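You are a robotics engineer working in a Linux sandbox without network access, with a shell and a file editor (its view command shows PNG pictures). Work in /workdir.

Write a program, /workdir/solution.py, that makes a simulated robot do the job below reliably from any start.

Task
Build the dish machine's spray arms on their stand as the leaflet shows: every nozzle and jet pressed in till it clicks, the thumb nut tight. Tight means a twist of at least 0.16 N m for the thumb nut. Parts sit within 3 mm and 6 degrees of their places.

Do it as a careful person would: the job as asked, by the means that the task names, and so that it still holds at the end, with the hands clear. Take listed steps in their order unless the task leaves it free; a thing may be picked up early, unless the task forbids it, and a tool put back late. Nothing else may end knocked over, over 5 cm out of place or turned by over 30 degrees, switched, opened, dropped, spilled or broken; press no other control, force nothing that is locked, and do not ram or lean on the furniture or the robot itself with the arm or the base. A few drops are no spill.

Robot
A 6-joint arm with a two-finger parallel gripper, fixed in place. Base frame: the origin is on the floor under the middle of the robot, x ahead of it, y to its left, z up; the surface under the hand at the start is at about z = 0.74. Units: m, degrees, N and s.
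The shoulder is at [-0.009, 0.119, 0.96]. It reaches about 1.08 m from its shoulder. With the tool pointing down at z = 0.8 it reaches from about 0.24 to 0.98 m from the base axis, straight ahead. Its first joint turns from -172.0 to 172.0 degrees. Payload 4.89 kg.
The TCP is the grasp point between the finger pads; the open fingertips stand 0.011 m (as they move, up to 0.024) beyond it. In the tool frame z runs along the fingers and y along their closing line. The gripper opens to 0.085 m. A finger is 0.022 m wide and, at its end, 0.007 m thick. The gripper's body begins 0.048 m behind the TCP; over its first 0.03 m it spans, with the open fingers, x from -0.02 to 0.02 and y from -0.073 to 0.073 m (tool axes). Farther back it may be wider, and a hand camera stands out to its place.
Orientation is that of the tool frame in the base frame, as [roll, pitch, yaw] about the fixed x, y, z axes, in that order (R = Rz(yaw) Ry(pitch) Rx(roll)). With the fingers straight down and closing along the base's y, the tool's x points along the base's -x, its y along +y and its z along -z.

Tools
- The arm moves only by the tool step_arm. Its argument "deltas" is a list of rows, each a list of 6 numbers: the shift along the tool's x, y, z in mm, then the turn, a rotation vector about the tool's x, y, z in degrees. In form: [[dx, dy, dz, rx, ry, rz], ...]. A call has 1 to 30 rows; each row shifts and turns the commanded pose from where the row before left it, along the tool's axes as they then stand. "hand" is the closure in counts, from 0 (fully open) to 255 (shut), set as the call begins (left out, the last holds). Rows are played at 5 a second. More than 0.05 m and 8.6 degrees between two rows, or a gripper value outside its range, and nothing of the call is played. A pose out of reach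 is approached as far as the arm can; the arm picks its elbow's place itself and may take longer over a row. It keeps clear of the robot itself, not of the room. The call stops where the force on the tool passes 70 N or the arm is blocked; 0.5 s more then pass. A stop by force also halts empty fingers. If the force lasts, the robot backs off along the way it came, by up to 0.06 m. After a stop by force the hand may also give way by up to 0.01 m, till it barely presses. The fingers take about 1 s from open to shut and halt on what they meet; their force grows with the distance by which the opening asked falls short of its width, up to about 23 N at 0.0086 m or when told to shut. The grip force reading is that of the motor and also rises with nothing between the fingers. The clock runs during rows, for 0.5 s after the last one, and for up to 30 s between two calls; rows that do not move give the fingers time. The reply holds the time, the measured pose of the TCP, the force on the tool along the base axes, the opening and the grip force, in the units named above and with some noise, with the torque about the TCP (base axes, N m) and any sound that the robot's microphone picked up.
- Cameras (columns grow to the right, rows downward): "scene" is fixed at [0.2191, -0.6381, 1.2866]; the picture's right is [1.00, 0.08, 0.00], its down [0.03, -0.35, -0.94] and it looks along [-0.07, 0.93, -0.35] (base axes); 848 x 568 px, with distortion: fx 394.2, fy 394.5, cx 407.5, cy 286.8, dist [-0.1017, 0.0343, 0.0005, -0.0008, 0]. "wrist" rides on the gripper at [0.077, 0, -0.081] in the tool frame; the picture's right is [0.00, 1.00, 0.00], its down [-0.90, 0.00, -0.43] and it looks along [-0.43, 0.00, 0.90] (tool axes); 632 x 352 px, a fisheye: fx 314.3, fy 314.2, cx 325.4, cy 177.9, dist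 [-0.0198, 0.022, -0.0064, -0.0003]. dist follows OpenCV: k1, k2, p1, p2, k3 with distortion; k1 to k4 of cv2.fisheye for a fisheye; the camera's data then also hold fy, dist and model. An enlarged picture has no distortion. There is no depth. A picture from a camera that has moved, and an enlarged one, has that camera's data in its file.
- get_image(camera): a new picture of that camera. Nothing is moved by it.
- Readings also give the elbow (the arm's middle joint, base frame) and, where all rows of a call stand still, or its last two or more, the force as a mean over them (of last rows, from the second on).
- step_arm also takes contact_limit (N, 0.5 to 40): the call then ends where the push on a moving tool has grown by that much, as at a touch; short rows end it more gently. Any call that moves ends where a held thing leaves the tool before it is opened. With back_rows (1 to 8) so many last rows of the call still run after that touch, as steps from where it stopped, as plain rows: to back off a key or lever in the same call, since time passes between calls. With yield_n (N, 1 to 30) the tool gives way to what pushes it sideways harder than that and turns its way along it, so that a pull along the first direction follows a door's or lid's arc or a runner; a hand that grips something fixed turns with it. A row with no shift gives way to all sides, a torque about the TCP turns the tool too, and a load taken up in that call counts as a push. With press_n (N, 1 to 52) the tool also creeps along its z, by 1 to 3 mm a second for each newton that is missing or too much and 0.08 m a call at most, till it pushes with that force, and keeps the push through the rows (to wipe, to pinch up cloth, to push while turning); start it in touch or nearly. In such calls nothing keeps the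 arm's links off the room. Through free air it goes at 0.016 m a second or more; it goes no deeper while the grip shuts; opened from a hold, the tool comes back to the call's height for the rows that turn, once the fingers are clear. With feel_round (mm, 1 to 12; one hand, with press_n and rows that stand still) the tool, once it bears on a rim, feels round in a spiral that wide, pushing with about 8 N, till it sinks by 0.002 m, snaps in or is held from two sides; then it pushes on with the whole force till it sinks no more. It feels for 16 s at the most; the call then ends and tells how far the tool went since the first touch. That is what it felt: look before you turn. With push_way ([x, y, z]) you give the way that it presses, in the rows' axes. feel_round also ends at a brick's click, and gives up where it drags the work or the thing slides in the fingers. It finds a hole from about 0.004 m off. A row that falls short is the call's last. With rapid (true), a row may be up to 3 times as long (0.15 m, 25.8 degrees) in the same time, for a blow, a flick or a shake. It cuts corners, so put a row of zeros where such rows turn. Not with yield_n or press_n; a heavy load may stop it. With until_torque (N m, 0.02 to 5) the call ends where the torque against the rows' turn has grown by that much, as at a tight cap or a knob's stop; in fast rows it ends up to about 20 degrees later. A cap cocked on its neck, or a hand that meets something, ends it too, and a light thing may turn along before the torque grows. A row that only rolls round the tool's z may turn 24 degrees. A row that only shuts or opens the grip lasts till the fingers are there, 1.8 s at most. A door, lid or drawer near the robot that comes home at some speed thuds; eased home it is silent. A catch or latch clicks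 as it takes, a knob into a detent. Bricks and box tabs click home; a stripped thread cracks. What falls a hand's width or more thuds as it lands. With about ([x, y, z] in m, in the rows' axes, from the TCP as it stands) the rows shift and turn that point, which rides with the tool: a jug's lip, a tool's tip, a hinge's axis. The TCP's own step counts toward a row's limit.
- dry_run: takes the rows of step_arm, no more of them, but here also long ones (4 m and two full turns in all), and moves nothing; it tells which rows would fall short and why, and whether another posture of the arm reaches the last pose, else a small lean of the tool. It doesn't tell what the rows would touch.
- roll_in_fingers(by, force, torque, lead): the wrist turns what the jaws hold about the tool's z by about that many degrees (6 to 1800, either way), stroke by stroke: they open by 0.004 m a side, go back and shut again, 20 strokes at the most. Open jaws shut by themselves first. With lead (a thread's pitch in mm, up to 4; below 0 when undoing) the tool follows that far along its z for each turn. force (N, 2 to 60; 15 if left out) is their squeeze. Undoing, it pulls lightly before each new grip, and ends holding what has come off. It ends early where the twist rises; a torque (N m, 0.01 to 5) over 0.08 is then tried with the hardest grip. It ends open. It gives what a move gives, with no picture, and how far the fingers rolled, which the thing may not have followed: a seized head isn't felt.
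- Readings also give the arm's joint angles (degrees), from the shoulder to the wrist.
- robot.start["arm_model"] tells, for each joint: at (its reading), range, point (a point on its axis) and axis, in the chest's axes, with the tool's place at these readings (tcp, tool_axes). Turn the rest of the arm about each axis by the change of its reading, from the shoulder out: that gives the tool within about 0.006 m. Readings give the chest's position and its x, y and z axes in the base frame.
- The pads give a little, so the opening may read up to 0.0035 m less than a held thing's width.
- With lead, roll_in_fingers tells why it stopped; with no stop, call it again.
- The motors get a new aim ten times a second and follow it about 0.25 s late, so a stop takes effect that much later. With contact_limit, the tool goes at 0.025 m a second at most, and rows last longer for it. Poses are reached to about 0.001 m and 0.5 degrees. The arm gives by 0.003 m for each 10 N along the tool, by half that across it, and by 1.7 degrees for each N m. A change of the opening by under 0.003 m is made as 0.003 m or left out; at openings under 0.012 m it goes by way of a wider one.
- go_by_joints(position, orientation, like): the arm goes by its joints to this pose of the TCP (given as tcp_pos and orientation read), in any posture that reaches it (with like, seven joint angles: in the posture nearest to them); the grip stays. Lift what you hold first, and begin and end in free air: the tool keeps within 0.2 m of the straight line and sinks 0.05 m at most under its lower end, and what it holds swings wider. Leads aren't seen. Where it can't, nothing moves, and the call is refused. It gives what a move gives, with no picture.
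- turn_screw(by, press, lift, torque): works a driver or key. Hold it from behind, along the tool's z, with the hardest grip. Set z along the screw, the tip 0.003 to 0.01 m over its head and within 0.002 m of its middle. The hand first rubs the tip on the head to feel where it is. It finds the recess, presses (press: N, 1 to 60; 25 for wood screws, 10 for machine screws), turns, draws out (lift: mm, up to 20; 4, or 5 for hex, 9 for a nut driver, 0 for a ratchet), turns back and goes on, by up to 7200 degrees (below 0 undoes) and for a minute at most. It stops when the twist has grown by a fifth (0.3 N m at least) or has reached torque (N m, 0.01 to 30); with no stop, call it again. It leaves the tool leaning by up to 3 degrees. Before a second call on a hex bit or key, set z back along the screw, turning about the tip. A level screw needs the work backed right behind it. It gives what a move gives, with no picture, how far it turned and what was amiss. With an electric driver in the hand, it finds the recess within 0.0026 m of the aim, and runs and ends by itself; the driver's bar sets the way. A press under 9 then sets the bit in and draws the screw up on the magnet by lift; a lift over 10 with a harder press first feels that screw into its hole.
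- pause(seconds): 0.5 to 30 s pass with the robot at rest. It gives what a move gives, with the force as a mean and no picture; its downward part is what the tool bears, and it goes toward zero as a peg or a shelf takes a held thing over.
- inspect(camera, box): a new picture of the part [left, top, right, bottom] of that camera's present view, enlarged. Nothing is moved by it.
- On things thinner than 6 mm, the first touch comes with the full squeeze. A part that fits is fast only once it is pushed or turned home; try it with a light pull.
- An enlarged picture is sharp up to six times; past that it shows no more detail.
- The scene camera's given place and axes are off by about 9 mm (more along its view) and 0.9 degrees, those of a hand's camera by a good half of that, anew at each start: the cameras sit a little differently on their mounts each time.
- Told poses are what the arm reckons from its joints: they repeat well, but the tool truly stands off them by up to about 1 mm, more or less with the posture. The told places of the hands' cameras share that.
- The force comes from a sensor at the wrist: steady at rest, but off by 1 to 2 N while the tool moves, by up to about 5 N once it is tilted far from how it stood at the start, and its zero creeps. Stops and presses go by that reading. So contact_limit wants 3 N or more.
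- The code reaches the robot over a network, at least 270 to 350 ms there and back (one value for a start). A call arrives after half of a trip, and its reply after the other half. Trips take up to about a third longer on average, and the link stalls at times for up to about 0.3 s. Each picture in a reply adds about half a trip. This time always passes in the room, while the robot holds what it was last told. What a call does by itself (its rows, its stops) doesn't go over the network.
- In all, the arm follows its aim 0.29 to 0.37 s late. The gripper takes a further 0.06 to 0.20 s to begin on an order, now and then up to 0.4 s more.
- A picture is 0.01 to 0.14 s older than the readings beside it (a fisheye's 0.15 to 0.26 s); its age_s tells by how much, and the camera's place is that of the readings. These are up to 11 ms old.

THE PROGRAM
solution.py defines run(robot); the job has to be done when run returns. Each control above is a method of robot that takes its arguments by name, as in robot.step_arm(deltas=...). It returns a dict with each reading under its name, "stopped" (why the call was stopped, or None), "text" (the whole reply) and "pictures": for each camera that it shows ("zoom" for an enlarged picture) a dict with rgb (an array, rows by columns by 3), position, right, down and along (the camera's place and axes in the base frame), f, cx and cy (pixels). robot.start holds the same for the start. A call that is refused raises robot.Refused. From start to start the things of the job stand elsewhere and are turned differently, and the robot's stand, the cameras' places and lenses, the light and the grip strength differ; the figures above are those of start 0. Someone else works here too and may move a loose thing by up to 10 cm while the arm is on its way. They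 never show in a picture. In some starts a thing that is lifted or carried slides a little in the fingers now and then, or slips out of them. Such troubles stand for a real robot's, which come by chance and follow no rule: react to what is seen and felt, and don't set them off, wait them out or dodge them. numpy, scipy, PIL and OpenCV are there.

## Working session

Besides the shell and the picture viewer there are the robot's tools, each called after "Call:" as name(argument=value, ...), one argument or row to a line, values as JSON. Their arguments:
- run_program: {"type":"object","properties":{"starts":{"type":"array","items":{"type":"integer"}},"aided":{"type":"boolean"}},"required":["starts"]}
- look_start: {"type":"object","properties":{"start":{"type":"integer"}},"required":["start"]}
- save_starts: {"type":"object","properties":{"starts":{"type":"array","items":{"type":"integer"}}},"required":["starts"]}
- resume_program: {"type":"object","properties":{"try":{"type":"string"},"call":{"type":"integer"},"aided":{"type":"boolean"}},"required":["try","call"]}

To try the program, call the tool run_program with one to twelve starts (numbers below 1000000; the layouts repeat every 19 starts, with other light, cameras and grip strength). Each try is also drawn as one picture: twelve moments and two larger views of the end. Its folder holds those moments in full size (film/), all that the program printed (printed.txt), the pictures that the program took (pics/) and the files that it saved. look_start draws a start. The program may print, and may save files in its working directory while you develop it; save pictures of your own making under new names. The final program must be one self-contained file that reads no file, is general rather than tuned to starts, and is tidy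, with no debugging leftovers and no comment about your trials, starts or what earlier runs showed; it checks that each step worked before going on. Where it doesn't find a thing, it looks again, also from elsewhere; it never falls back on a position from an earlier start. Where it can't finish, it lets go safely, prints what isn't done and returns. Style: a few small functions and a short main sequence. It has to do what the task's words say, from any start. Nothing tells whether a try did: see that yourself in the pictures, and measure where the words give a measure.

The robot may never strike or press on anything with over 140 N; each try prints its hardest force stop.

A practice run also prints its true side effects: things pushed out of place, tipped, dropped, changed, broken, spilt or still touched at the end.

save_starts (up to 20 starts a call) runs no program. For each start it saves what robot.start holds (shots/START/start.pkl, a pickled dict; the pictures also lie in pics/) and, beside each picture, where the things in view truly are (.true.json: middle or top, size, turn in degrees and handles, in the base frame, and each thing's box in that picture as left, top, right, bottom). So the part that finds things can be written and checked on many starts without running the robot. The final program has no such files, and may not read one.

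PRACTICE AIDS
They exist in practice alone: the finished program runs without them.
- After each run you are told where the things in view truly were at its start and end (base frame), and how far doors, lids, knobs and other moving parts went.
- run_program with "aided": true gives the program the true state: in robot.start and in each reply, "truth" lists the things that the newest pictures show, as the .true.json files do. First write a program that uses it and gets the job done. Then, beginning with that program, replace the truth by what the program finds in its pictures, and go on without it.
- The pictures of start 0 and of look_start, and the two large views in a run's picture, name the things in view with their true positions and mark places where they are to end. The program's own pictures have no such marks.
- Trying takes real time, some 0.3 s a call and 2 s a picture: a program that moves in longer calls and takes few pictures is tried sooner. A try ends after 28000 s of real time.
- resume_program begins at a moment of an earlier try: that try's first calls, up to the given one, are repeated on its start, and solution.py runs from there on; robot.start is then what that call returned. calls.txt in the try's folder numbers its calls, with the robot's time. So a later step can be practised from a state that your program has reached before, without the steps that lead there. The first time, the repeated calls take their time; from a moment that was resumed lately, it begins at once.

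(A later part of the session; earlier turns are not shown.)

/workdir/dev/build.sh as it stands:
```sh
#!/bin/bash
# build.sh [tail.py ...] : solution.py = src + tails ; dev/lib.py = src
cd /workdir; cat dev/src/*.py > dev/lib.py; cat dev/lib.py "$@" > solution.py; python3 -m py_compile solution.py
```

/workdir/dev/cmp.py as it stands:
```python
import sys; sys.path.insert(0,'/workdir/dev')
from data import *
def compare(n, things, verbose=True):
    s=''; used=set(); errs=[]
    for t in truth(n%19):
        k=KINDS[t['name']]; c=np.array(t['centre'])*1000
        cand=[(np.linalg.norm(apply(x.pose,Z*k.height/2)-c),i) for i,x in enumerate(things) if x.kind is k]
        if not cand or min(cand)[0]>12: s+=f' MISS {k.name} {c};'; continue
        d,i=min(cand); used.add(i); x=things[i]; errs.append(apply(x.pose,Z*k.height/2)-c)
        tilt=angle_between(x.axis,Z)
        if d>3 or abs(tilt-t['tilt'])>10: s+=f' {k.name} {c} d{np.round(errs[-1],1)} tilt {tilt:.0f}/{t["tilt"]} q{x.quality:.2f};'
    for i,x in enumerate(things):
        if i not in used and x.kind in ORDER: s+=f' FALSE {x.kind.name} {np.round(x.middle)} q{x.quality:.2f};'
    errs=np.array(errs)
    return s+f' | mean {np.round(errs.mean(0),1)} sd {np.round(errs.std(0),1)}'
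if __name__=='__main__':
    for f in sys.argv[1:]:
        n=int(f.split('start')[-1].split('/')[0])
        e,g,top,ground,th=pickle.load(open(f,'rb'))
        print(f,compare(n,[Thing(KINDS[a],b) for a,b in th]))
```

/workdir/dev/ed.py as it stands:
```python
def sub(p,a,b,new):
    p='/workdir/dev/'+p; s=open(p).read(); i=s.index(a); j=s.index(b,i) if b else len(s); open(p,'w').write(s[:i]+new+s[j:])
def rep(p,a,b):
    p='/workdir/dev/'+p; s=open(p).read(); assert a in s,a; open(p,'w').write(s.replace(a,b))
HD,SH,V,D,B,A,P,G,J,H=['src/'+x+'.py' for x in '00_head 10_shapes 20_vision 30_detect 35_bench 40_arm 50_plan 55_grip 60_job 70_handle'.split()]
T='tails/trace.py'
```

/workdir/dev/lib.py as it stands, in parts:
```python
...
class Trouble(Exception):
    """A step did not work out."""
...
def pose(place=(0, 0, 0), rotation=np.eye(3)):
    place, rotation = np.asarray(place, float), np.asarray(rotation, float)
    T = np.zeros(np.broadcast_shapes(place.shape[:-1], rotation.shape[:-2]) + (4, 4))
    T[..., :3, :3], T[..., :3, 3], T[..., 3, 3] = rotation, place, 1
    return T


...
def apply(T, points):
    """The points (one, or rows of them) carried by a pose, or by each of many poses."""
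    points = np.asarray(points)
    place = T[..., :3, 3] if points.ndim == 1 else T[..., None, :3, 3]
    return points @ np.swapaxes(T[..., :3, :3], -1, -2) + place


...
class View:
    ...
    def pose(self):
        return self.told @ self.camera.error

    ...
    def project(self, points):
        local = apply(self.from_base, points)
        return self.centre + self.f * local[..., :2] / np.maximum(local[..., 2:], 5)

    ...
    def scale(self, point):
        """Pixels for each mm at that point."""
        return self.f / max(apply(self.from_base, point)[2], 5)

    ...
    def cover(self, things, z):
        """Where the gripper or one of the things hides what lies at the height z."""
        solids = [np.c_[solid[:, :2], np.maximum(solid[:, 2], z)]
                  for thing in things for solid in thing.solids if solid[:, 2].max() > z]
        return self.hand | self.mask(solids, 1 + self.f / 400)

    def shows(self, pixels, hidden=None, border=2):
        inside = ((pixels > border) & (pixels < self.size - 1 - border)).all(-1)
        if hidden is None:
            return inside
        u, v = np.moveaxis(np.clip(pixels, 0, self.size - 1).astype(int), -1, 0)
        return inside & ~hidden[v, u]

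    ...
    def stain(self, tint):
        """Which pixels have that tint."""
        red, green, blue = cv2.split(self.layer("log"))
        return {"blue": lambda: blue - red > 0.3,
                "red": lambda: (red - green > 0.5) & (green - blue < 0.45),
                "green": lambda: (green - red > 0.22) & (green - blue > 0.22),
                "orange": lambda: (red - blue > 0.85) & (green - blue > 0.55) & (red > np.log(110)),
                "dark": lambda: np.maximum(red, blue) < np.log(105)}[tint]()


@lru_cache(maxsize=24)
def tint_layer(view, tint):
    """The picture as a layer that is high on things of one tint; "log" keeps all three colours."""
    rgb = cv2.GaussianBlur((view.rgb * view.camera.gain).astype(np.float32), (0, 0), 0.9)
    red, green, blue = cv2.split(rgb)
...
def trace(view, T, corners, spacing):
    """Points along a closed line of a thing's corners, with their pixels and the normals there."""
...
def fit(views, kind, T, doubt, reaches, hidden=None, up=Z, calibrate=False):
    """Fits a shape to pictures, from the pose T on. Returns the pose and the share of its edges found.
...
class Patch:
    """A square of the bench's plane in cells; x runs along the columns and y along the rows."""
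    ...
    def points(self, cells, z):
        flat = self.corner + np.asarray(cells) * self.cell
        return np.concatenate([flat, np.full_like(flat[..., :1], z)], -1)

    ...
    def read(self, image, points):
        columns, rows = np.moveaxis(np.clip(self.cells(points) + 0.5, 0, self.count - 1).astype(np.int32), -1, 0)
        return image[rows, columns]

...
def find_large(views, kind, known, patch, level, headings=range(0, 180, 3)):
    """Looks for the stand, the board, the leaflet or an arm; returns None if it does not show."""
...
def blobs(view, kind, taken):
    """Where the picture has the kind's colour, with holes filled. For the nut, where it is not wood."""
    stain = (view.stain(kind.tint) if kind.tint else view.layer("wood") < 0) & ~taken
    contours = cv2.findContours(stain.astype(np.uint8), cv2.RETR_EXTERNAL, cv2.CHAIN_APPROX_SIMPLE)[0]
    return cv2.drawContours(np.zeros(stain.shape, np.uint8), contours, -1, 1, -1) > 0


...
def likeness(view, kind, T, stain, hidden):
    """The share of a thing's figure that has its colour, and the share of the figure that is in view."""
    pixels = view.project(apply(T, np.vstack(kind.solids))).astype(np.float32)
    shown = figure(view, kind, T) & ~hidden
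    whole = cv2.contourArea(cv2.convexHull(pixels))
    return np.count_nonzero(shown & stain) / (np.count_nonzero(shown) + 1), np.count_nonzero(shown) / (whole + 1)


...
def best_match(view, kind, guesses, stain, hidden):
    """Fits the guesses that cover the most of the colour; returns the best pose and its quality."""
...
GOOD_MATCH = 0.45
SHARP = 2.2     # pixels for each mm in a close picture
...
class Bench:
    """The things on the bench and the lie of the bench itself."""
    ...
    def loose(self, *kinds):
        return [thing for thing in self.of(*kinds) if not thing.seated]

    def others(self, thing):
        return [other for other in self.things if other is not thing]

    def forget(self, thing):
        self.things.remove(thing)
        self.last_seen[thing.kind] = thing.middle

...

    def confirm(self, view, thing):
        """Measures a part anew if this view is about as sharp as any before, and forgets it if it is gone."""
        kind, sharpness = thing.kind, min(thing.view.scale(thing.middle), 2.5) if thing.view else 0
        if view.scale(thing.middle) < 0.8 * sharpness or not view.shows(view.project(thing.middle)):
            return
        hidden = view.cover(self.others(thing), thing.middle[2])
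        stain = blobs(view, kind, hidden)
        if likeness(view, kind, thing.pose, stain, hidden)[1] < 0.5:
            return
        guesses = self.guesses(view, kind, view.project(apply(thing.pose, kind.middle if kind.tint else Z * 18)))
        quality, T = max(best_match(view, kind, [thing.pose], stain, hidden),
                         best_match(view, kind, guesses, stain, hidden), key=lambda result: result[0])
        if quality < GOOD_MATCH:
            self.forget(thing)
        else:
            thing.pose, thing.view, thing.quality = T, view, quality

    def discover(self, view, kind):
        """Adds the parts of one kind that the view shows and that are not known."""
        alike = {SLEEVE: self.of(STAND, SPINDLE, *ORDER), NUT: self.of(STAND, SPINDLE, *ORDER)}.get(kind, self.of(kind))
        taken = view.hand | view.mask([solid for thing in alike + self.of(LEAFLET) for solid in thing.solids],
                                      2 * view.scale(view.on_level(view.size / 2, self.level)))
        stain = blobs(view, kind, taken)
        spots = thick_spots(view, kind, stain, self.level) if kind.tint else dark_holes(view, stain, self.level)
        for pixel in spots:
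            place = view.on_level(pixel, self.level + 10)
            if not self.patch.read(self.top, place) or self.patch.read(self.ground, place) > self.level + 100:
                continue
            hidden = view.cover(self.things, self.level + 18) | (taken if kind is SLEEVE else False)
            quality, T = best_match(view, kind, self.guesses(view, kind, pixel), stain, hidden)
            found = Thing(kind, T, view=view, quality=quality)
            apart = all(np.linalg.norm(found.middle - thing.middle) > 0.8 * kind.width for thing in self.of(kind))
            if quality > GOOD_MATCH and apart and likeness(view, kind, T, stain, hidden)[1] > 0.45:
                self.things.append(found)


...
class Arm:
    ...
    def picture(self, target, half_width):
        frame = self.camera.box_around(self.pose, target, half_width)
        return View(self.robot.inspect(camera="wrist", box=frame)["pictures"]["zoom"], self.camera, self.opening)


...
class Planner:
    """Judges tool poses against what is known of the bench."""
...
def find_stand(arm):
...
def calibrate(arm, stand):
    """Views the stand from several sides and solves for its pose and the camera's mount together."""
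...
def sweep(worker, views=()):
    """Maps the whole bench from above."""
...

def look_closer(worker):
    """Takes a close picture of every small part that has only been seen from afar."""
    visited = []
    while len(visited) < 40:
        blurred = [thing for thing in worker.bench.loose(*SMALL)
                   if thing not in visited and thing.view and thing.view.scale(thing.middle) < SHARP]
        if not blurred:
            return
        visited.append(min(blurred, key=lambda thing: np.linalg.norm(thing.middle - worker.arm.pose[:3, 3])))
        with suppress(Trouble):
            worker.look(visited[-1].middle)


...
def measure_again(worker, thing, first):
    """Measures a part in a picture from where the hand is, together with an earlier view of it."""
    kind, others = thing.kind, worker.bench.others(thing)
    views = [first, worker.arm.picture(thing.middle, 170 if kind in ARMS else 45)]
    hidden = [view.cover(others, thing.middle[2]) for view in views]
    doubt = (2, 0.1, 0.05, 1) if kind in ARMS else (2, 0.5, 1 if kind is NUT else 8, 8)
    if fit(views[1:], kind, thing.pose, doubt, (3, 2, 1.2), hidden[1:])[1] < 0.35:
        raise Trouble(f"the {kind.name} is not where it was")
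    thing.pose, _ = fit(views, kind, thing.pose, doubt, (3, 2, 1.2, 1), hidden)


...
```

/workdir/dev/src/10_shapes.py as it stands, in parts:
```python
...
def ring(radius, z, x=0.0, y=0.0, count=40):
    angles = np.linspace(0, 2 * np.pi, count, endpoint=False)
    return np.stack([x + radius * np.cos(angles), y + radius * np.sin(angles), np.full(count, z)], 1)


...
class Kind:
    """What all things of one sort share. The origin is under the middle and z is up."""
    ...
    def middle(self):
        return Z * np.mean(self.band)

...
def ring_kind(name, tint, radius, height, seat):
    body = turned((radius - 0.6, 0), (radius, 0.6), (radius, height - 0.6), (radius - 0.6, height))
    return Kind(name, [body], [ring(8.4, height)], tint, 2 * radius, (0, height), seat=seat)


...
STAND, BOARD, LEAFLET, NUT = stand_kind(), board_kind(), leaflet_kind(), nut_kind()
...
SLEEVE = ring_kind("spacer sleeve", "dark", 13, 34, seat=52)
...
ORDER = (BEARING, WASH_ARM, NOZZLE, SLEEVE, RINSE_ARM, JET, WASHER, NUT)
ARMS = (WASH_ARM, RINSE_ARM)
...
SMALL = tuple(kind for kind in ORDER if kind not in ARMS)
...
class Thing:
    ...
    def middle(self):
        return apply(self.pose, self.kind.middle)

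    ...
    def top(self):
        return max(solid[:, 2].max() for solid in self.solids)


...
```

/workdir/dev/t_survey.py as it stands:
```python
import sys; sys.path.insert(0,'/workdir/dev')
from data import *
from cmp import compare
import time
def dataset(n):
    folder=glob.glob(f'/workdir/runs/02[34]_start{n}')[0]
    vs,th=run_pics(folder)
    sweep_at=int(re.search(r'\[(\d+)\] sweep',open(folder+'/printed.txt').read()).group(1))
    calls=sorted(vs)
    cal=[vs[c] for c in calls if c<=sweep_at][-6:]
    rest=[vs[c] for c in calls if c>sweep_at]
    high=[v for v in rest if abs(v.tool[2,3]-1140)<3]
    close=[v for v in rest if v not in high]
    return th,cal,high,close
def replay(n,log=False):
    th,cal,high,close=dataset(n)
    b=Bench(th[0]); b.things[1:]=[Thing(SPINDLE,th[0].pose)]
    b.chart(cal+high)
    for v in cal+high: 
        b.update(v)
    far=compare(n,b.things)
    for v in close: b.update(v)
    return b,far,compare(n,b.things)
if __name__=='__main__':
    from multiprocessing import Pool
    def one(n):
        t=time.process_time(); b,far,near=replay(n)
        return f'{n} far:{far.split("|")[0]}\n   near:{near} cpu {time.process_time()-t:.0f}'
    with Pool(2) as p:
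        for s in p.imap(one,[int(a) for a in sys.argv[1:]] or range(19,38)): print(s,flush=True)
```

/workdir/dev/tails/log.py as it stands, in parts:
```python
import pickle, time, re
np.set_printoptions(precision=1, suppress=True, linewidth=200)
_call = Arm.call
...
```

View /workdir/v/col.png

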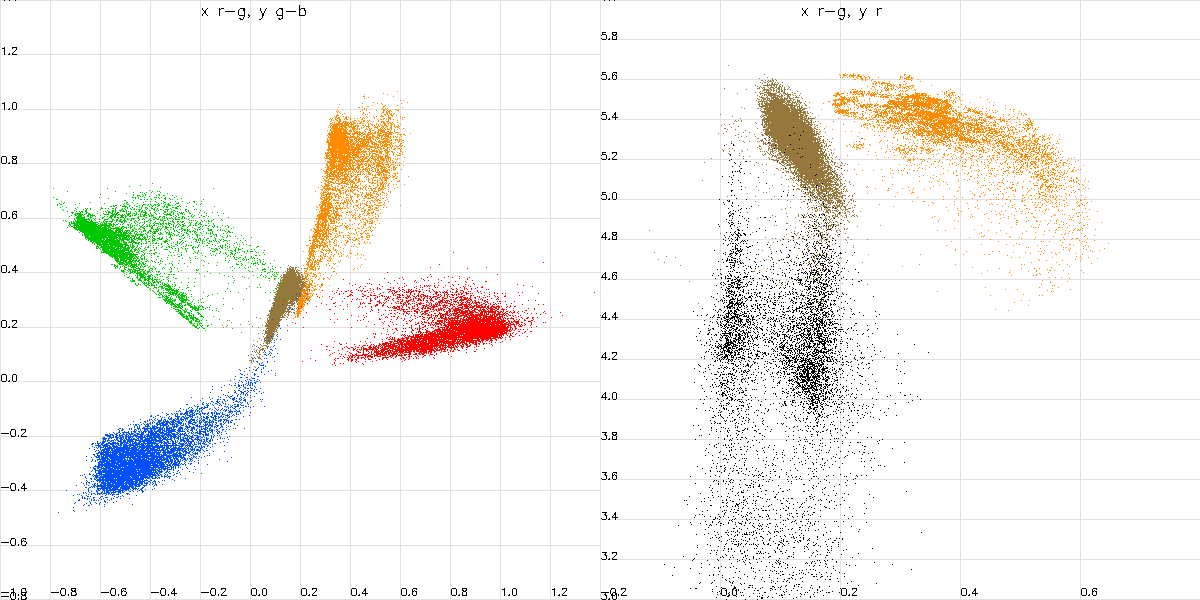

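```bash
cd /workdir/dev && python3 - <<'EOF'
from ed import *
sub(V,'        return {"blue": lambda: blue - red > 0.3,','\n\n\n@lru_cache','''        return {"blue": lambda: blue - red > 0.25,
                "red": lambda: red - green > np.maximum(0.36, 1.5 * (green - blue)),
                "green": lambda: np.minimum(green - red, green - blue) > 0.12,
                "orange": lambda: (red - green > 0.265 + 0.2 * (5 - red)) & (green - blue > red - green) & (red > 4.6),
                "dark": lambda: (np.maximum(red, blue) < 4.75) | ((np.abs(red - blue) < 0.12) & (red < 5.1))}[tint]()''')
rep(SH,'''    return Kind(name, [body], [ring(8.4, height)], tint,''','''    return Kind(name, [body], [ring(8.4, height), ring(radius - 0.3, height)], tint,''')
EOF
./build.sh tails/../../dev/tails/log.py 2>/dev/null; cd /workdir; dev/build.sh dev/tails/log.py dev/tails/trace.py; python3 dev/t_survey.py
```

```text
19 far: spacer sleeve [813. 435. 757.] d[ 6.1  2.8 -2.8] tilt 85/0 q0.95; wash nozzle [788. -46. 750.] d[0.3 1.1 1.6] tilt 101/90 q0.82; 
   near: MISS spacer sleeve [813. 435. 757.]; | mean [-0.1  0.5  1. ] sd [0.3 0.4 0.6] cpu 27
20 far: thrust bearing [717. 273. 745.] d[ 0.3 -2.5  1.9] tilt 2/0 q0.98; spacer sleeve [972.  50. 757.] d[ 2.9 -3.4 -1.9] tilt 98/0 q0.94; wash nozzle [784. -11. 758.] d[ 0.7 -2.8  1.9] tilt 90/90 q0.84; wash nozzle [1004.   84.  750.] d[ 2.  -3.9  2. ] tilt 91/90 q0.78; wash nozzle [ 790. -121.  750.] d[-0.4 -3.4  2. ] tilt 90/90 q0.75; rinse jet [704. -68. 748.] d[-0.3 -2.4  1.9] tilt 90/90 q0.91; rinse jet [745. -95. 748.] d[-0.3 -3.1  2. ] tilt 91/90 q0.90; rinse jet [653. 149. 748.] d[ 0.7 -2.5  1.8] tilt 90/90 q0.89; rinse jet [717. 132. 748.] d[ 1.2 -3.8  1.8] tilt 85/90 q0.91; 
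   near: spacer sleeve [972.  50. 757.] d[ 0.5 -1.8  2.6] tilt 7/0 q0.92; | mean [ 0.2 -1.1  2. ] sd [0.6 0.5 0.3] cpu 24
21 far: FALSE spacer sleeve [1009. -270.  754.] q0.47; 
   near: FALSE spacer sleeve [1009. -270.  754.] q0.47; FALSE thumb nut [550.  43. 750.] q0.48; | mean [-0.3 -0.5  0.7] sd [0.3 0.3 0.2] cpu 25
22 far: FALSE thumb nut [705. 116. 750.] q0.50; 
   near: | mean [ 0.1 -0.3  1. ] sd [0.3 0.3 0.3] cpu 25
23 far: spacer sleeve [668. 277. 757.] d[ 4.   0.1 -3.1] tilt 110/0 q0.83; FALSE thumb nut [730.  98. 750.] q0.49; FALSE thumb nut [765.  65. 750.] q0.47; FALSE thumb nut [694. 131. 750.] q0.48; FALSE thumb nut [720. 166. 758.] q0.54; FALSE thumb nut [754. 133. 758.] q0.47; FALSE thumb nut [788. 101. 758.] q0.47; 
   near: | mean [ 0.1 -0.   1.1] sd [0.5 0.5 0.3] cpu 27
24 far: wash nozzle [718. -68. 750.] d[ 0.9 -1.8  1.3] tilt 102/90 q0.84; 
   near: | mean [ 0.1 -0.2  0.9] sd [0.4 0.5 0.3] cpu 27
25 far: top washer [ 595. -321.  750.] d[ 1.7 -2.3 -4.4] tilt 17/21 q0.86; 
   near: top washer [ 595. -321.  750.] d[ 0.3 -1.  -4. ] tilt 6/21 q0.66; | mean [-0.  -0.2  0.7] sd [0.4 0.4 1.2] cpu 23
26 far: wash nozzle [774. 226. 750.] d[-5.5 -1.2  4.4] tilt 8/90 q0.56; wash nozzle [568. -94. 750.] d[-0.  -1.1  4.4] tilt 13/90 q0.61; FALSE thumb nut [806.  49. 758.] q0.48; 
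   near: | mean [-0.3 -0.   0.9] sd [0.4 0.5 0.2] cpu 27
27 far: spacer sleeve [528.  59. 757.] d[-0.3 -7.5  0.9] tilt 10/0 q0.52; wash nozzle [ 641. -107.  750.] d[-0.4 -0.7  0.4] tilt 79/90 q0.81; FALSE thumb nut [777. 115. 750.] q0.47; 
   near: MISS spacer sleeve [528.  59. 757.]; FALSE thumb nut [777. 115. 750.] q0.47; | mean [-0.1  0.2  1. ] sd [0.4 0.4 0.2] cpu 27
28 far: thrust bearing [956.  87. 745.] d[5.4 1.  1. ] tilt 3/0 q1.00; wash nozzle [978. -12. 750.] d[3.8 1.2 1. ] tilt 90/90 q0.76; rinse jet [948. -40. 748.] d[3.6 0.6 1.1] tilt 91/90 q0.87; 
   near: rinse jet [569. 201. 756.] d[ 6.9 -1.4  5.6] tilt 4/90 q0.72; FALSE spacer sleeve [1102. -302.  754.] q0.53; | mean [1.2 0.  1.3] sd [1.6 0.6 1.1] cpu 30
29 far: wash nozzle [ 371. -785.  750.] d[-1.6  0.4  4.4] tilt 174/90 q0.81; FALSE thumb nut [ 398. -636.  750.] q0.61; FALSE rinse jet [ 248. -493.  749.] q0.83; 
   near: FALSE rinse jet [ 248. -493.  749.] q0.83; | mean [ 0.  -0.8  1.1] sd [0.4 0.3 0.3] cpu 30
30 far: thrust bearing [ 786. -144.  749.] d[ 4.4 -1.5 -2.4] tilt 14/17 q0.99; top washer [536. 222. 750.] d[ 0.4 -0.1 -3.8] tilt 14/23 q0.75; wash nozzle [960.   7. 750.] d[ 4.9 -0.5  1.5] tilt 89/90 q0.56; MISS rinse jet [937.  56. 756.]; FALSE rinse jet [948.  56. 750.] q0.80; FALSE thumb nut [806.  82. 759.] q0.45; 
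   near: top washer [536. 222. 750.] d[-0.  -1.1 -3.3] tilt 17/23 q0.64; MISS rinse jet [937.  56. 756.]; FALSE rinse jet [948.  56. 750.] q0.80; | mean [ 0.4 -0.7  1. ] sd [0.5 0.6 1.4] cpu 29
31 far: spacer sleeve [776. 168. 757.] d[ 7.3 -3.6  1.2] tilt 4/0 q0.45; 
   near: | mean [0.5 0.1 1.2] sd [0.4 0.6 0.2] cpu 32
32 far: FALSE thumb nut [703.  10. 759.] q0.46; FALSE thumb nut [706.  75. 758.] q0.47; FALSE thumb nut [737.  40. 759.] q0.46; 
   near: | mean [0.5 0.4 1.4] sd [0.3 0.5 0.5] cpu 29
33 far: FALSE spacer sleeve [1012. -171.  754.] q0.48; 
   near: | mean [0.1 0.2 0.7] sd [0.4 0.4 0.2] cpu 35
34 far: wash nozzle [846.  78. 758.] d[ 8.2 -0.6 -6.3] tilt 93/90 q0.87; wash nozzle [897. 201. 750.] d[ 4.5 -0.4  1.7] tilt 92/90 q0.45; FALSE thumb nut [734. 151. 759.] q0.49; FALSE thumb nut [768. 118. 759.] q0.46; FALSE thumb nut [800. 150. 759.] q0.48; 
   near: | mean [ 0.2 -0.1  1.6] sd [0.5 0.6 0.3] cpu 29
35 far: FALSE thumb nut [705. 117. 750.] q0.59; FALSE thumb nut [698. 184. 758.] q0.46; FALSE thumb nut [731. 151. 758.] q0.46; 
   near: | mean [ 0.5 -0.1  1.3] sd [0.4 0.5 0.3] cpu 29
36 far: spacer sleeve [1029.  -10.  757.] d[ 6.8  0.3 -3.4] tilt 78/0 q0.88; MISS wash nozzle [579. 329. 750.]; MISS rinse jet [739. 130. 748.]; FALSE spacer sleeve [ 985. -358.  754.] q0.49; 
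   near: MISS spacer sleeve [1029.  -10.  757.]; MISS wash nozzle [579. 329. 750.]; FALSE spacer sleeve [ 985. -358.  754.] q0.49; | mean [-0.6  0.2  0.7] sd [0.4 0.6 0.4] cpu 29
37 far: rinse jet [1022.   50.  748.] d[ 3.3 -0.3  1.1] tilt 89/90 q0.79; 
   near: | mean [0.2 0.7 1.2] sd [0.3 0.3 0.2] cpu 26
```

```bash
cd /workdir/dev && python3 - <<'EOF'
from ed import *
sub(B,'    def confirm(self, view, thing):','    def discover(','''    def confirm(self, view, thing):
        """Measures a part anew if this view is about as sharp as any before, and forgets it if it is gone."""
        kind, sharpness = thing.kind, min(thing.view.scale(thing.middle), 2.5) if thing.view else 0
        if view.scale(thing.middle) < 0.8 * sharpness or not view.shows(view.project(thing.middle)):
            return
        hidden = view.cover(self.others(thing), max(thing.middle[2], self.level + 9))
        stain = blobs(view, kind, hidden)
        coloured, shown = likeness(view, kind, thing.pose, stain, hidden)
        if shown < 0.5:
            return
        guesses = self.guesses(view, kind, view.project(apply(thing.pose, kind.middle if kind.tint else Z * 18)))
        quality, T = max(best_match(view, kind, [thing.pose], stain, hidden),
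                         best_match(view, kind, guesses, stain, hidden), key=lambda result: result[0])
        if quality > GOOD_MATCH:
            thing.pose, thing.view, thing.quality = T, view, quality
        elif coloured < 0.25 or thing.quality < 0.65:
            self.forget(thing)

''')
sub(J,'def look_closer(worker):',None,'''def is_sure(thing):
    """Whether a part is known from more than a glimpse from afar."""
    return thing.kind in ARMS or thing.view is None or thing.view.scale(thing.middle) > SHARP


def look_closer(worker):
    """Takes a close picture of every part that has only been glimpsed, and drops those that do not bear it out."""
    bench = worker.bench
    for _ in range(40):
        glimpsed = [thing for thing in bench.loose(*SMALL) if not is_sure(thing)]
        if not glimpsed:
            return
        thing = min(glimpsed, key=lambda thing: np.linalg.norm(thing.middle - worker.arm.pose[:3, 3]))
        for slant in (25 if thing.kind is SLEEVE else 12, 35):
            if thing in bench.things and not is_sure(thing):
                with suppress(Trouble):
                    worker.look(thing.middle, slant=slant)
        if thing in bench.things and not is_sure(thing):
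            bench.forget(thing)


def search(worker, kind, count=1):
    """Looks for loose parts of one kind: where one was last seen, from above, and then all over."""
    bench = worker.bench
    last = np.r_[bench.last_seen.get(kind, bench.stand[:3, 3])[:2], bench.level + 10]
    spots = bench.patch.points(np.argwhere(bench.top[10::45, 10::45])[:, ::-1] * 45 + 10, bench.level + 10)
    spots = sorted(spots, key=lambda spot: np.linalg.norm(spot - last))
    looks = [(last, 330, 190, slant) for slant in (20, 45, 45)] + [None] + [(spot, 280, 150, 30) for spot in spots]
    for look in [None] * 3 if kind in ARMS else looks:
        if len(bench.loose(kind)) >= count:
            return
        with suppress(Trouble):
            worker.look(*look) if look else sweep(worker)
        look_closer(worker)
    if len(bench.loose(kind)) < count:
        raise Trouble(f"a loose {kind.name} was not found")


def survey(worker):
    """Finds the stand, calibrates the camera on it, maps the bench and takes stock of the parts."""
    stand = find_stand(worker.arm)
    views = calibrate(worker.arm, stand)
    worker.bench = Bench(stand)
    worker.planner = Planner(worker.arm.kinematics, worker.bench)
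    sweep(worker, views)
    look_closer(worker)
    for kind in ORDER:
        with suppress(Trouble):
            search(worker, kind, kind.count)


def measure_arm(worker, thing):
    """Measures an arm on the bench; returns the picture, or None if the arm is not there."""
    bench, view = worker.bench, worker.look(thing.middle, 370, 270)
    found = find_large([view], thing.kind, bench.others(thing), Patch(thing.middle, 340, 3), bench.level)
    if found:
        thing.pose = found.pose
    return found and view


def measure_small(worker, thing):
    """Measures a small part from two sides; returns the steeper picture, or None if they do not agree."""
    views, guesses = [], []
    for slant in (45, 22 if thing.kind is SLEEVE else 10):
        views.append(worker.look(thing.middle, 220, 90, slant))
        guesses.append(thing.pose)
        if thing not in worker.bench.things:
            return None
    hidden = [view.cover(worker.bench.others(thing), thing.middle[2]) for view in views]
    doubt = (3, 0.5, 1, 10) if thing.kind is NUT else (3, 2, 12, 10)
    T, quality = max((fit(views, thing.kind, guess, doubt, (5, 3, 2, 1.2), hidden) for guess in guesses),
                     key=lambda result: result[1])
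    if quality < 0.55:
        return None
    thing.pose, thing.view, thing.quality = T, views[-1], quality
    return views[-1]


def examine(worker, thing):
    """Looks closely at a part before it is gripped; returns the picture."""
    for _ in range(3):
        with suppress(Trouble):
            view = thing in worker.bench.things and (measure_arm if thing.kind in ARMS else measure_small)(worker, thing)
            if view:
                return view
    if thing in worker.bench.things:
        worker.bench.forget(thing)
    raise Trouble(f"the {thing.kind.name} is no longer there")


''')
rep(H,'''(2, 0.5, 1 if kind is NUT else 8, 8)''','''(2, 0.5, 1 if kind is NUT else 3, 4)''')
# trace to a file
rep('tails/log.py','''np.set_printoptions(''','''_LOG = open("trace.txt", "w")
say = print


def print(*a):
    say(*a, file=_LOG, flush=True)


np.set_printoptions(''')
s=open('tails/trace.py').read()
s+='''

_run = run


def run(robot):
    import traceback
    try:
        _run(robot)
    except Exception:
        print(traceback.format_exc())
        say(traceback.format_exc()[-600:])
    lines = open("trace.txt").read().split("\\n")
    say("done", sum("DONE" in l for l in lines), "troubles", sum(not l.startswith(("[", " ")) and len(l) > 3 for l in lines), "|", lines[-2][:150])
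'''
open('tails/trace.py','w').write(s)
EOF
cd /workdir; dev/build.sh dev/tails/log.py dev/tails/trace.py
```

```text
(no output)
```

Call:
run_program(
  starts=[0,5,11],
)

```text
start 0: the program ran to its end; ended at 1629 s after 620 calls; force stops 0; side effects: none; picture: runs/025_start0/film.png
truly, at the start (base frame, m): wash arm middle [0.582, 0.525, 0.751], turned -16.0 degrees; rinse arm middle [0.269, 0.591, 0.748], turned -135.0 degrees; thrust bearing middle [0.547, 0.293, 0.748], turned 2.0 degrees; spacer sleeve middle [0.813, 0.435, 0.757], turned 3.0 degrees; top washer middle [0.587, 0.135, 0.744], turned -27.0 degrees; wash nozzle middle [0.742, 0.285, 0.75], turned 115.0 degrees; wash nozzle middle [0.788, -0.046, 0.75], turned 56.0 degrees; wash nozzle middle [0.83, 0.009, 0.75], turned 51.0 degrees; wash nozzle middle [0.903, 0.276, 0.75], turned -95.0 degrees; wash nozzle middle [0.64, 0.152, 0.75], turned -23.0 degrees; wash nozzle middle [0.756, 0.245, 0.75], turned -70.0 degrees; rinse jet middle [0.723, 0.03, 0.756], turned 62.0 degrees; rinse jet middle [0.704, 0.355, 0.748], turned -150.0 degrees; rinse jet middle [0.849, 0.082, 0.756], turned 56.0 degrees; rinse jet middle [0.812, 0.133, 0.756], turned -140.0 degrees; thumb nut middle [0.919, 0.017, 0.749], turned -94.0 degrees
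truly, at the end (base frame, m): wash arm middle [0.58, 0.367, 0.781], turned -45.0 degrees; rinse arm middle [0.58, 0.369, 0.834], turned -135.0 degrees; thrust bearing middle [0.58, 0.368, 0.765], turned -3.0 degrees; spacer sleeve middle [0.58, 0.368, 0.809], turned 0.0 degrees; top washer middle [0.579, 0.368, 0.847], turned -48.0 degrees; wash nozzle middle [0.513, 0.435, 0.795], turned 83.0 degrees; wash nozzle middle [0.679, 0.268, 0.795], turned 65.0 degrees; wash nozzle middle [0.616, 0.332, 0.795], turned -12.0 degrees; wash nozzle middle [0.482, 0.466, 0.795], turned -169.0 degrees; wash nozzle middle [0.545, 0.403, 0.795], turned 88.0 degrees; wash nozzle middle [0.647, 0.3, 0.795], turned -45.0 degrees; rinse jet middle [0.542, 0.33, 0.846], turned -16.0 degrees; rinse jet middle [0.512, 0.301, 0.846], turned 152.0 degrees; rinse jet middle [0.618, 0.407, 0.846], turned -14.0 degrees; rinse jet middle [0.648, 0.437, 0.846], turned -62.0 degrees; thumb nut middle [0.58, 0.368, 0.861], turned -90.0 degrees
done 16 troubles 40 | [620] install -> DONE thumb nut t 1628 cpu 180

start 5: the program ran to its end; ended at 1028 s after 404 calls; force stops 0; side effects: none; picture: runs/025_start5/film.png
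truly, at the start (base frame, m): wash arm middle [0.482, 0.457, 0.751], turned 46.0 degrees; rinse arm middle [0.307, 0.493, 0.748], turned -101.0 degrees; thrust bearing middle [0.87, -0.108, 0.745], turned 145.0 degrees; spacer sleeve middle [0.768, 0.3, 0.757], turned 154.0 degrees; top washer middle [1.017, 0.026, 0.744], turned -27.0 degrees; wash nozzle middle [0.607, 0.23, 0.758], turned 150.0 degrees; wash nozzle middle [0.68, 0.151, 0.75], turned 134.0 degrees; wash nozzle middle [0.704, 0.221, 0.75], turned 153.0 degrees; wash nozzle middle [0.624, 0.289, 0.758], turned -44.0 degrees; wash nozzle middle [0.786, 0.146, 0.75], turned 142.0 degrees; wash nozzle middle [0.718, -0.068, 0.75], turned -146.0 degrees; rinse jet middle [0.692, 0.098, 0.748], turned 67.0 degrees; rinse jet middle [0.714, 0.065, 0.748], turned 135.0 degrees; rinse jet middle [0.783, -0.08, 0.756], turned -45.0 degrees; rinse jet middle [0.75, -0.11, 0.748], turned -103.0 degrees; thumb nut middle [0.848, 0.237, 0.749], turned 134.0 degrees
truly, at the end (base frame, m): wash arm middle [0.615, 0.261, 0.781], turned 135.0 degrees; rinse arm middle [0.307, 0.493, 0.748], turned -101.0 degrees; thrust bearing middle [0.615, 0.262, 0.765], turned 149.0 degrees; spacer sleeve middle [0.768, 0.3, 0.757], turned 154.0 degrees; top washer middle [1.017, 0.026, 0.744], turned -27.0 degrees; wash nozzle middle [0.607, 0.23, 0.758], turned 150.0 degrees; wash nozzle middle [0.65, 0.225, 0.795], turned -34.0 degrees; wash nozzle middle [0.548, 0.328, 0.795], turned 160.0 degrees; wash nozzle middle [0.624, 0.289, 0.758], turned -44.0 degrees; wash nozzle middle [0.58, 0.296, 0.796], turned 159.0 degrees; wash nozzle middle [0.682, 0.194, 0.795], turned 102.0 degrees; rinse jet middle [0.692,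 0.098, 0.748], turned 67.0 degrees; rinse jet middle [0.714, 0.065, 0.748], turned 135.0 degrees; rinse jet middle [0.783, -0.08, 0.756], turned -45.0 degrees; rinse jet middle [0.75, -0.11, 0.748], turned -103.0 degrees; thumb nut middle [0.848, 0.237, 0.749], turned 134.0 degrees
done 6 troubles 15 | Not finished: the wash nozzle could not be fitted.

start 11: the program ran to its end; ended at 1619 s after 678 calls; force stops 0; side effects: none; picture: runs/025_start11/film.png
truly, at the start (base frame, m): wash arm middle [0.43, 0.357, 0.751], turned -109.0 degrees; rinse arm middle [0.269, 0.581, 0.748], turned -22.0 degrees; thrust bearing middle [0.786, -0.144, 0.749], turned 151.0 degrees; spacer sleeve middle [0.785, 0.238, 0.757], turned -33.0 degrees; top washer middle [0.536, 0.222, 0.75], turned 67.0 degrees; wash nozzle middle [0.633, 0.079, 0.75], turned 28.0 degrees; wash nozzle middle [0.902, -0.047, 0.75], turned 1.0 degrees; wash nozzle middle [0.583, 0.279, 0.75], turned -153.0 degrees; wash nozzle middle [0.766, 0.128, 0.75], turned -25.0 degrees; wash nozzle middle [0.96, 0.007, 0.75], turned -170.0 degrees; wash nozzle middle [0.651, -0.103, 0.75], turned -19.0 degrees; rinse jet middle [0.937, 0.056, 0.756], turned -40.0 degrees; rinse jet middle [0.582, 0.042, 0.748], turned 123.0 degrees; rinse jet middle [0.722, -0.002, 0.756], turned -179.0 degrees; rinse jet middle [0.745, 0.215, 0.748], turned -20.0 degrees; thumb nut middle [0.708, -0.169, 0.749], turned -127.0 degrees
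truly, at the end (base frame, m): wash arm middle [0.58, 0.227, 0.781], turned -45.0 degrees; rinse arm middle [0.579, 0.226, 0.834], turned 45.0 degrees; spacer sleeve middle [0.58, 0.226, 0.809], turned -38.0 degrees; top washer middle [0.324, 0.426, 0.744], turned 69.0 degrees; wash nozzle middle [0.544, 0.262, 0.795], turned 62.0 degrees; wash nozzle middle [0.48, 0.326, 0.795], turned 28.0 degrees; wash nozzle middle [0.615, 0.192, 0.795], turned -74.0 degrees; wash nozzle middle [0.512, 0.294, 0.796], turned 71.0 degrees; wash nozzle middle [0.679, 0.128, 0.795], turned -120.0 degrees; wash nozzle middle [0.647, 0.16, 0.795], turned -16.0 degrees; rinse jet middle [0.511, 0.159, 0.846], turned -46.0 degrees; rinse jet middle [0.541, 0.188, 0.846], turned 150.0 degrees; rinse jet middle [0.65, 0.102, 0.748], turned -114.0 degrees; rinse jet middle [0.617, 0.264, 0.846], turned -15.0 degrees; thumb nut middle [0.708, -0.169, 0.749], turned -127.0 degrees; nozzle board middle [0.799, 0.0, 0.749], turned -45.0 degrees
done 13 troubles 17 | Not finished: the rinse jet could not be fitted.
```

```bash
cd /workdir; grep -n "spacer sleeve" runs/025_start0/trace.txt | head -3; awk '/DONE wash nozzle/{n++} n>=6' runs/025_start0/trace.txt | cut -c1-230 | grep -v "sink\|push\|hole_shift" | head -120
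```

```text
123:[389] examine -> spacer sleeve [813.4 435.3 758.5] tilt 1 q0.85
125:[391] measure_again -> spacer sleeve [813.3 435.1 758.8] tilt 1 q0.85
130:[411] height_over_seat -> spacer sleeve -0.2
[385] install -> DONE wash nozzle t 934 cpu 132
[389] examine -> spacer sleeve [813.4 435.3 758.5] tilt 1 q0.85
[389] take lean 30T cost 0.1 room 10 cover 15.5
[391] measure_again -> spacer sleeve [813.3 435.1 758.8] tilt 1 q0.85
[396] measure_in_hand -> mid [-1.6  0.  22.5] slant 32.0 skew -0.1 q0.99 w25.1
[398] measure_in_hand -> mid [-2. -0. 22.] slant 34.2 skew 0.2 q0.98 w25.1
[407] work_in -> True lean 34T off [-0.7  1.1  2.5] enough 5.0 F [-0.5  2.7  1.2]
[411] height_over_seat -> spacer sleeve -0.2
[411] install -> DONE spacer sleeve t 986 cpu 135
[413] examine -> rinse arm [269.5 591.2 749.3] tilt 0 q0.00
[413] take lean 30T cost 1.2 room 10 cover 13.5
[415] measure_again -> rinse arm [269.6 591.1 749.3] tilt 0 q0.00
[420] measure_in_hand -> mid [10.6  0.1 25.4] slant 28.5 skew -0.0 q0.55 w24.1
[422] measure_in_hand -> mid [ 9.8  0.1 25.7] slant 29.1 skew -0.0 q0.51 w24.1
[424] work_in -> True lean 29T off [-0.2 -0.6  0.9] enough 5.0 F [1.  3.  0.7]
[428] height_over_seat -> rinse arm 1.7
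[428] install -> DONE rinse arm t 1028 cpu 139
[432] examine -> rinse jet [720.9  31.7 757.6] tilt 92 q0.96
[432] take lean 24U cost 4.6 room 10 cover 8.0
[434] measure_again -> rinse jet [721.   31.7 757.4] tilt 91 q0.96
[439] measure_in_hand -> mid [-4.   0.2 21.7] slant 67.1 skew -0.7 q0.84 w15.5
[441] measure_in_hand -> mid [-3.9  0.2 21.7] slant 67.0 skew -0.9 q0.82 w15.5
[444] work_in -> True lean 67T off [ 0.1 -0.5  0.7] enough 4.6 F [ 5.5 -1.4  1.5]
[448] height_over_seat -> rinse jet 1.0
[452] press_home -> ['snap']
[452] install -> DONE rinse jet t 1086 cpu 147
[456] examine -> rinse jet [848.3  83.3 757.1] tilt 89 q0.96
[456] take lean 44U cost 7.6 room 10 cover 4.0
[458] measure_again -> rinse jet [848.2  83.1 756.9] tilt 89 q0.96
[463] measure_in_hand -> mid [ 4.   0.2 22.3] slant 46.7 skew -0.5 q0.80 w15.5
the rinse jet cannot be put down the way it is held
[466] measure_in_hand -> mid [ 4.7  0.2 21.5] slant 46.0 skew -0.7 q0.81 w15.5
[470] lay_down -> [371.9 544.3 749.3]
[472] height_over_seat -> rinse jet None
[476] examine -> rinse jet [374.6 543.4 748.9] tilt 91 q0.96
[476] take lean 24U cost 5.7 room 10 cover 8.0
[478] measure_again -> rinse jet [374.7 543.5 748.8] tilt 91 q0.96
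[483] measure_in_hand -> mid [-1.5  0.1 21.8] slant 67.1 skew 0.3 q0.77 w15.5
[485] measure_in_hand -> mid [-0.8  0.2 20.9] slant 66.3 skew 0.2 q0.85 w15.5
[499] work_in -> True lean 66T off [ 0.7 -0.2  0.2] enough 1.7 F [ 2.7 -2.5  0.7]
[503] height_over_seat -> rinse jet 1.5
[507] press_home -> ['snap']
[507] install -> DONE rinse jet t 1207 cpu 159
[511] examine -> rinse jet [705.9 357.  749.6] tilt 91 q0.97
[511] take lean 23T cost 8.8 room 10 cover 10.0
[513] measure_again -> rinse jet [705.6 356.9 749.1] tilt 90 q0.97
[518] measure_in_hand -> mid [ 3.   0.2 22.4] slant -65.7 skew -0.3 q0.74 w15.5
[520] measure_in_hand -> mid [ 3.1  0.1 21.9] slant -66.6 skew -0.7 q0.94 w15.5
[522] work_in -> True lean 67U off [ 0.1 -0.2  0.1] enough 4.0 F [-0.8 -0.2  0.9]
[526] height_over_seat -> rinse jet 1.3
[530] press_home -> ['snap']
[530] install -> DONE rinse jet t 1263 cpu 164
[534] examine -> rinse jet [810.3 134.9 757.9] tilt 91 q0.96
[534] set_aside rinse jet
[534] take lean 37T cost 2.4 room 10 cover 6.0
[536] measure_again -> rinse jet [810.7 134.8 756.3] tilt 91 q0.96
[541] measure_in_hand -> mid [-2.   0.2 20. ] slant 125.8 skew -0.0 q0.76 w15.5
[543] measure_in_hand -> mid [-2.3  0.1 20.4] slant 126.9 skew -0.1 q0.52 w15.5
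[547] lay_down -> [371.9 544.3 749.3]
[551] examine -> rinse jet [372.4 545.  749. ] tilt 91 q0.95
[551] take lean 46U cost 6.6 room 10 cover 3.5
[553] measure_again -> rinse jet [372.4 544.9 748.8] tilt 91 q0.95
[558] measure_in_hand -> mid [ 2.5  0.3 23.7] slant 45.0 skew -2.1 q0.79 w15.5
[560] measure_in_hand -> mid [ 2.5  0.4 23.8] slant 44.9 skew -2.3 q0.90 w15.5
[563] work_in -> True lean 45T off [ 0.3 -0.3 -0.2] enough 2.2 F [ 4.2 -3.9 -0.4]
[567] height_over_seat -> rinse jet 1.5
[571] press_home -> ['snap']
[571] install -> DONE rinse jet t 1358 cpu 173
[575] examine -> top washer [587.6 135.7 745.2] tilt 1 q0.87
[575] take lean 29T cost 1.0 room 10 cover 6.0
[577] measure_again -> top washer [587.5 135.7 746. ] tilt 5 q0.87
[582] measure_in_hand -> mid [-7.4  0.2 20.7] slant 29.4 skew 0.1 q1.00 w30.0
[584] measure_in_hand -> mid [-7.5  0.2 20.3] slant 29.5 skew 0.3 q0.95 w29.7
[586] measure_in_hand -> mid [-7.6  0.2 20.4] slant 30.4 skew -0.2 q0.98 w29.7
[589] work_in -> True lean 30T off [-0.2 -0.4  1.8] enough 5.0 F [ 2.5 -1.   0.3]
[593] height_over_seat -> top washer 0.4
[593] install -> DONE top washer t 1408 cpu 177
[597] examine -> thumb nut [919.   17.8 750.5] tilt 1 q0.79
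[597] take lean 1T cost 0.0 room 10 cover 15.5
[599] measure_again -> thumb nut [919.3  17.4 749.2] tilt 1 q0.79
[604] measure_in_hand -> mid [-1.3  0.2 17.1] slant -0.9 skew -0.1 q0.89 w34.0
[606] measure_in_hand -> mid [-1.4  0.3 17.2] slant -0.7 skew -0.5 q0.83 w34.0
[610] work_in -> True lean 1U off [ 1.8 -0.1  8.1] enough 15.0 F [4.6 1.1 0.1]
[614] height_over_seat -> thumb nut 9.1
os: [0.5802, 0.3676, 0.8828]
orientation: [-179.6, -0.2, 49.9]
wrist_force: [0.8, 0.1, -0.6]
mean force: [0.96, 0.26, -0.54]
torque: [-0.01, 0.12, 0.02]
gripper_width: 0.0512
gripper_force: 0.0
joint angles: [23.0, 27.1, 0.0, 95.9, 123.0, 89.6, 153.1]
elbow: [0.2351, 0.0818, 1.338]
chest position: [-0.0002, 0.0001, 0.96]
chest axes: [[1.0, 0.0, 0.0], [0.0, 1.0, 0.0], [0.0, 0.0, 1.0]]
fingers rolled: 1030.0
strokes: 7
tcp_pos: [0.58, 0.3683, 0.8807]
orientation: [179.5, -0.5, 50.0]
wrist_force: [0.7, 0.4, -0.8]
mean force: [0.87, 0.66, -0.66]
torque: [-0.04, 0.08, 0.02]
gripper_width: 0.0512
gripper_force: 0.1
joint angles: [23.2, 27.1, 0.0, 96.4, 124.3, 90.2, 153.3]
elbow: [0.235, 0.0829, 1.338]
chest position: [-0.0002, 0.0001, 0.96]
chest axes: [[1.0, 0.0, 0.0], [0.0, 1.0, 0.0], [0.0, 0.0, 1.0]]
fingers rolled: 900.0
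strokes: 6
  [619] roll_in_fingers n0 {'by': 1800, 'force': 15, 'torque': 0.3, 'lead': 1.5} pos [579.8 367.7 879.8] F [ 0.7 -0.1 -0.8] T [0.01, 0.11, 0.03] w 50.8 stop the twist at the wrist rose to the torque asked for
]
wrist_force: [0.7, -0.1, -0.8]
mean force: [0.85, -0.04, -0.9]
torque: [0.01, 0.11, 0.03]
gripper_width: 0.0508
gripper_force: 0.0
joint angles: [23.1, 27.2, 0.0, 96.4, 124.0, 90.0, -16.4]
elbow: [0.2361, 0.0831, 1.3381]
chest position: [-0.0002, 0.0001, 0.96]
```

```bash
cd /workdir; tail -12 runs/025_start0/trace.txt | cut -c1-200; tail -12 runs/025_start0/calls.txt | cut -c1-200; cat runs/025_start0/printed.txt | tail -20 | cut -c1-400;  echo; grep -v "^\[\|^ " runs/025_start0/trace.txt | head -12; echo ---; grep -v "sink\|push\|hole_shift\|measure_" runs/025_start5/trace.txt | cut -c1-200 | head -90
```

```text
mean force: [0.85, -0.04, -0.9]
torque: [0.01, 0.11, 0.03]
gripper_width: 0.0508
gripper_force: 0.0
joint angles: [23.1, 27.2, 0.0, 96.4, 124.0, 90.0, -16.4]
elbow: [0.2361, 0.0831, 1.3381]
chest position: [-0.0002, 0.0001, 0.96]
chest axes: [[1.0, 0.0, 0.0], [0.0, 1.0, 0.0], [0.0, 0.0, 1.0]]
fingers rolled: 229.0
strokes: 4
stopped: the twist at the wrist rose to the torque asked for
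[620] install -> DONE thumb nut t 1628 cpu 180
609 1445.1 s step_arm
610 1446.5 s step_arm
611 1448.0 s step_arm
612 1449.5 s step_arm
613 1452.8 s step_arm
614 1453.1 s inspect
615 1457.2 s step_arm
616 1459.1 s step_arm
617 1525.7 s roll_in_fingers
618 1590.1 s roll_in_fingers
619 1626.7 s roll_in_fingers
620 1628.5 s step_arm
done 16 troubles 40 | [620] install -> DONE thumb nut t 1628 cpu 180

the wash nozzle is not where it was
the rinse jet cannot be put down the way it is held
os: [0.5802, 0.3676, 0.8828]
orientation: [-179.6, -0.2, 49.9]
wrist_force: [0.8, 0.1, -0.6]
mean force: [0.96, 0.26, -0.54]
torque: [-0.01, 0.12, 0.02]
gripper_width: 0.0512
gripper_force: 0.0
joint angles: [23.0, 27.1, 0.0, 95.9, 123.0, 89.6, 153.1]
elbow: [0.2351, 0.0818, 1.338]
chest position: [-0.0002, 0.0001, 0.96]
---
[17] sweep 
[49] survey -> stand [614.5 262.1 741.1] cam [ 3.2  4.5 -1.1] [ 0.4 -0.5  0.4] counts [1, 1, 1, 1, 6, 1, 1, 4, 1, 1] cpu 31
[53] examine -> wash nozzle [706.1 220.  752. ] tilt 92 q0.91
[53] set_aside wash nozzle
[53] take lean 13T cost 0.3 room 10 cover 12.0
[67] lay_down -> [598.5 414.1 751.1]
[71] examine -> wash nozzle [681.8 150.4 752. ] tilt 90 q0.95
[71] set_aside wash nozzle
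[71] take lean 15T cost 0.3 room 10 cover 11.0
[85] lay_down -> [214.5 630.1 751.1]
[89] examine -> wash nozzle [621.8 291.  758.7] tilt 90 q0.90
[89] set_aside wash nozzle
there is no room to grip the wash nozzle
[94] examine -> wash nozzle [604.9 228.1 758.9] tilt 92 q0.89
[94] set_aside wash nozzle
there is no room to grip the wash nozzle
[99] examine -> wash nozzle [621.7 291.  759.2] tilt 91 q0.92
[99] set_aside wash nozzle
there is no room to grip the wash nozzle
[104] examine -> wash nozzle [604.7 228.2 759.2] tilt 91 q0.86
[104] set_aside wash nozzle
there is no room to grip the wash nozzle
[109] examine -> thrust bearing [ 869.6 -106.8  746. ] tilt 1 q0.91
[109] take lean 36T cost 3.9 room 10 cover 7.5
[121] work_in -> True lean 36T off [0.7 0.3 2.4] enough 5.0 F [-0.5  0.1  0.1]
[125] height_over_seat -> thrust bearing 1.0
[125] install -> DONE thrust bearing t 354 cpu 86
[127] examine -> wash arm [480.6 457.  752.1] tilt 0 q0.00
[127] take lean 30T cost 1.4 room 10 cover 19.5
[140] work_in -> True lean 30T off [ 0.6 -0.6  1.4] enough 5.0 F [-0.2  0.5 -0.4]
[144] height_over_seat -> wash arm 0.7
[144] install -> DONE wash arm t 404 cpu 89
[148] examine -> wash nozzle [787.3 144.3 751.7] tilt 90 q1.00
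[148] take lean 30U cost 3.2 room 10 cover 9.0
[172] work_in -> True lean 59T off [-0.4 -0.2  2.8] enough 3.7 F [0.4 0.7 1.3]
[176] height_over_seat -> wash nozzle 4.8
[180] press_home -> ['snap']
[180] install -> DONE wash nozzle t 486 cpu 96
[184] examine -> wash nozzle [216.3 632.5 751.6] tilt 91 q0.99
[184] take lean 31U cost 3.7 room 10 cover 8.5
[206] work_in -> True lean 59T off [ 1.5 -0.6  3.7] enough 4.2 F [-0.9 -0.7 -0.8]
[210] height_over_seat -> wash nozzle 6.0
[214] press_home -> ['snap']
[214] install -> DONE wash nozzle t 566 cpu 103
[218] examine -> wash nozzle [596.8 414.  751.8] tilt 89 q0.96
[218] take lean 29U cost 3.3 room 10 cover 9.5
[234] work_in -> True lean 59T off [-0.4 -0.1  3.2] enough 4.4 F [-0.1 -0.1  5.5]
[238] height_over_seat -> wash nozzle 5.7
[242] press_home -> ['snap']
[242] install -> DONE wash nozzle t 640 cpu 109
[246] examine -> wash nozzle [719.5 -70.  751.3] tilt 88 q0.96
[246] set_aside wash nozzle
[246] take lean 2T cost 0.4 room 10 cover 12.0
[259] lay_down -> [ 910.5 -161.9  751.1]
[263] examine -> wash nozzle [ 910.4 -161.6  751.1] tilt 91 q0.99
[263] take lean 24U cost 3.7 room 10 cover 9.0
[280] work_in -> True lean 66T off [0.5 0.7 4.4] enough 5.5 F [ 0.6 -0.2 -0.6]
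[284] height_over_seat -> wash nozzle 6.4
[288] press_home -> ['snap']
[288] install -> DONE wash nozzle t 748 cpu 119
[292] examine -> wash nozzle [621.6 291.3 759.8] tilt 91 q0.68
[292] set_aside wash nozzle
there is no room to grip the wash nozzle
[295] height_over_seat -> wash nozzle None
[299] examine -> wash nozzle [604.8 228.5 758.8] tilt 93 q0.79
[299] set_aside wash nozzle
there is no room to grip the wash nozzle
[300] sweep 
[318] height_over_seat -> wash nozzle None
[322] examine -> wash nozzle [621.6 291.2 759.7] tilt 91 q0.72
[322] set_aside wash nozzle
there is no room to grip the wash nozzle
[325] height_over_seat -> wash nozzle None
[329] examine -> wash nozzle [604.5 228.3 759.2] tilt 92 q0.85
[329] set_aside wash nozzle
there is no room to grip the wash nozzle
[332] height_over_seat -> wash nozzle None
[336] examine -> wash nozzle [621.7 291.4 760. ] tilt 91 q0.62
[336] set_aside wash nozzle
there is no room to grip the wash nozzle
[337] sweep 
[355] height_over_seat -> wash nozzle None
[359] examine -> wash nozzle [604.6 228.2 758.6] tilt 92 q0.95
[359] set_aside wash nozzle
there is no room to grip the wash nozzle
[362] height_over_seat -> wash nozzle None
[366] examine -> wash nozzle [621.6 291.2 759.8] tilt 91 q0.68
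[366] set_aside wash nozzle
there is no room to grip the wash nozzle
[369] height_over_seat -> wash nozzle None
```

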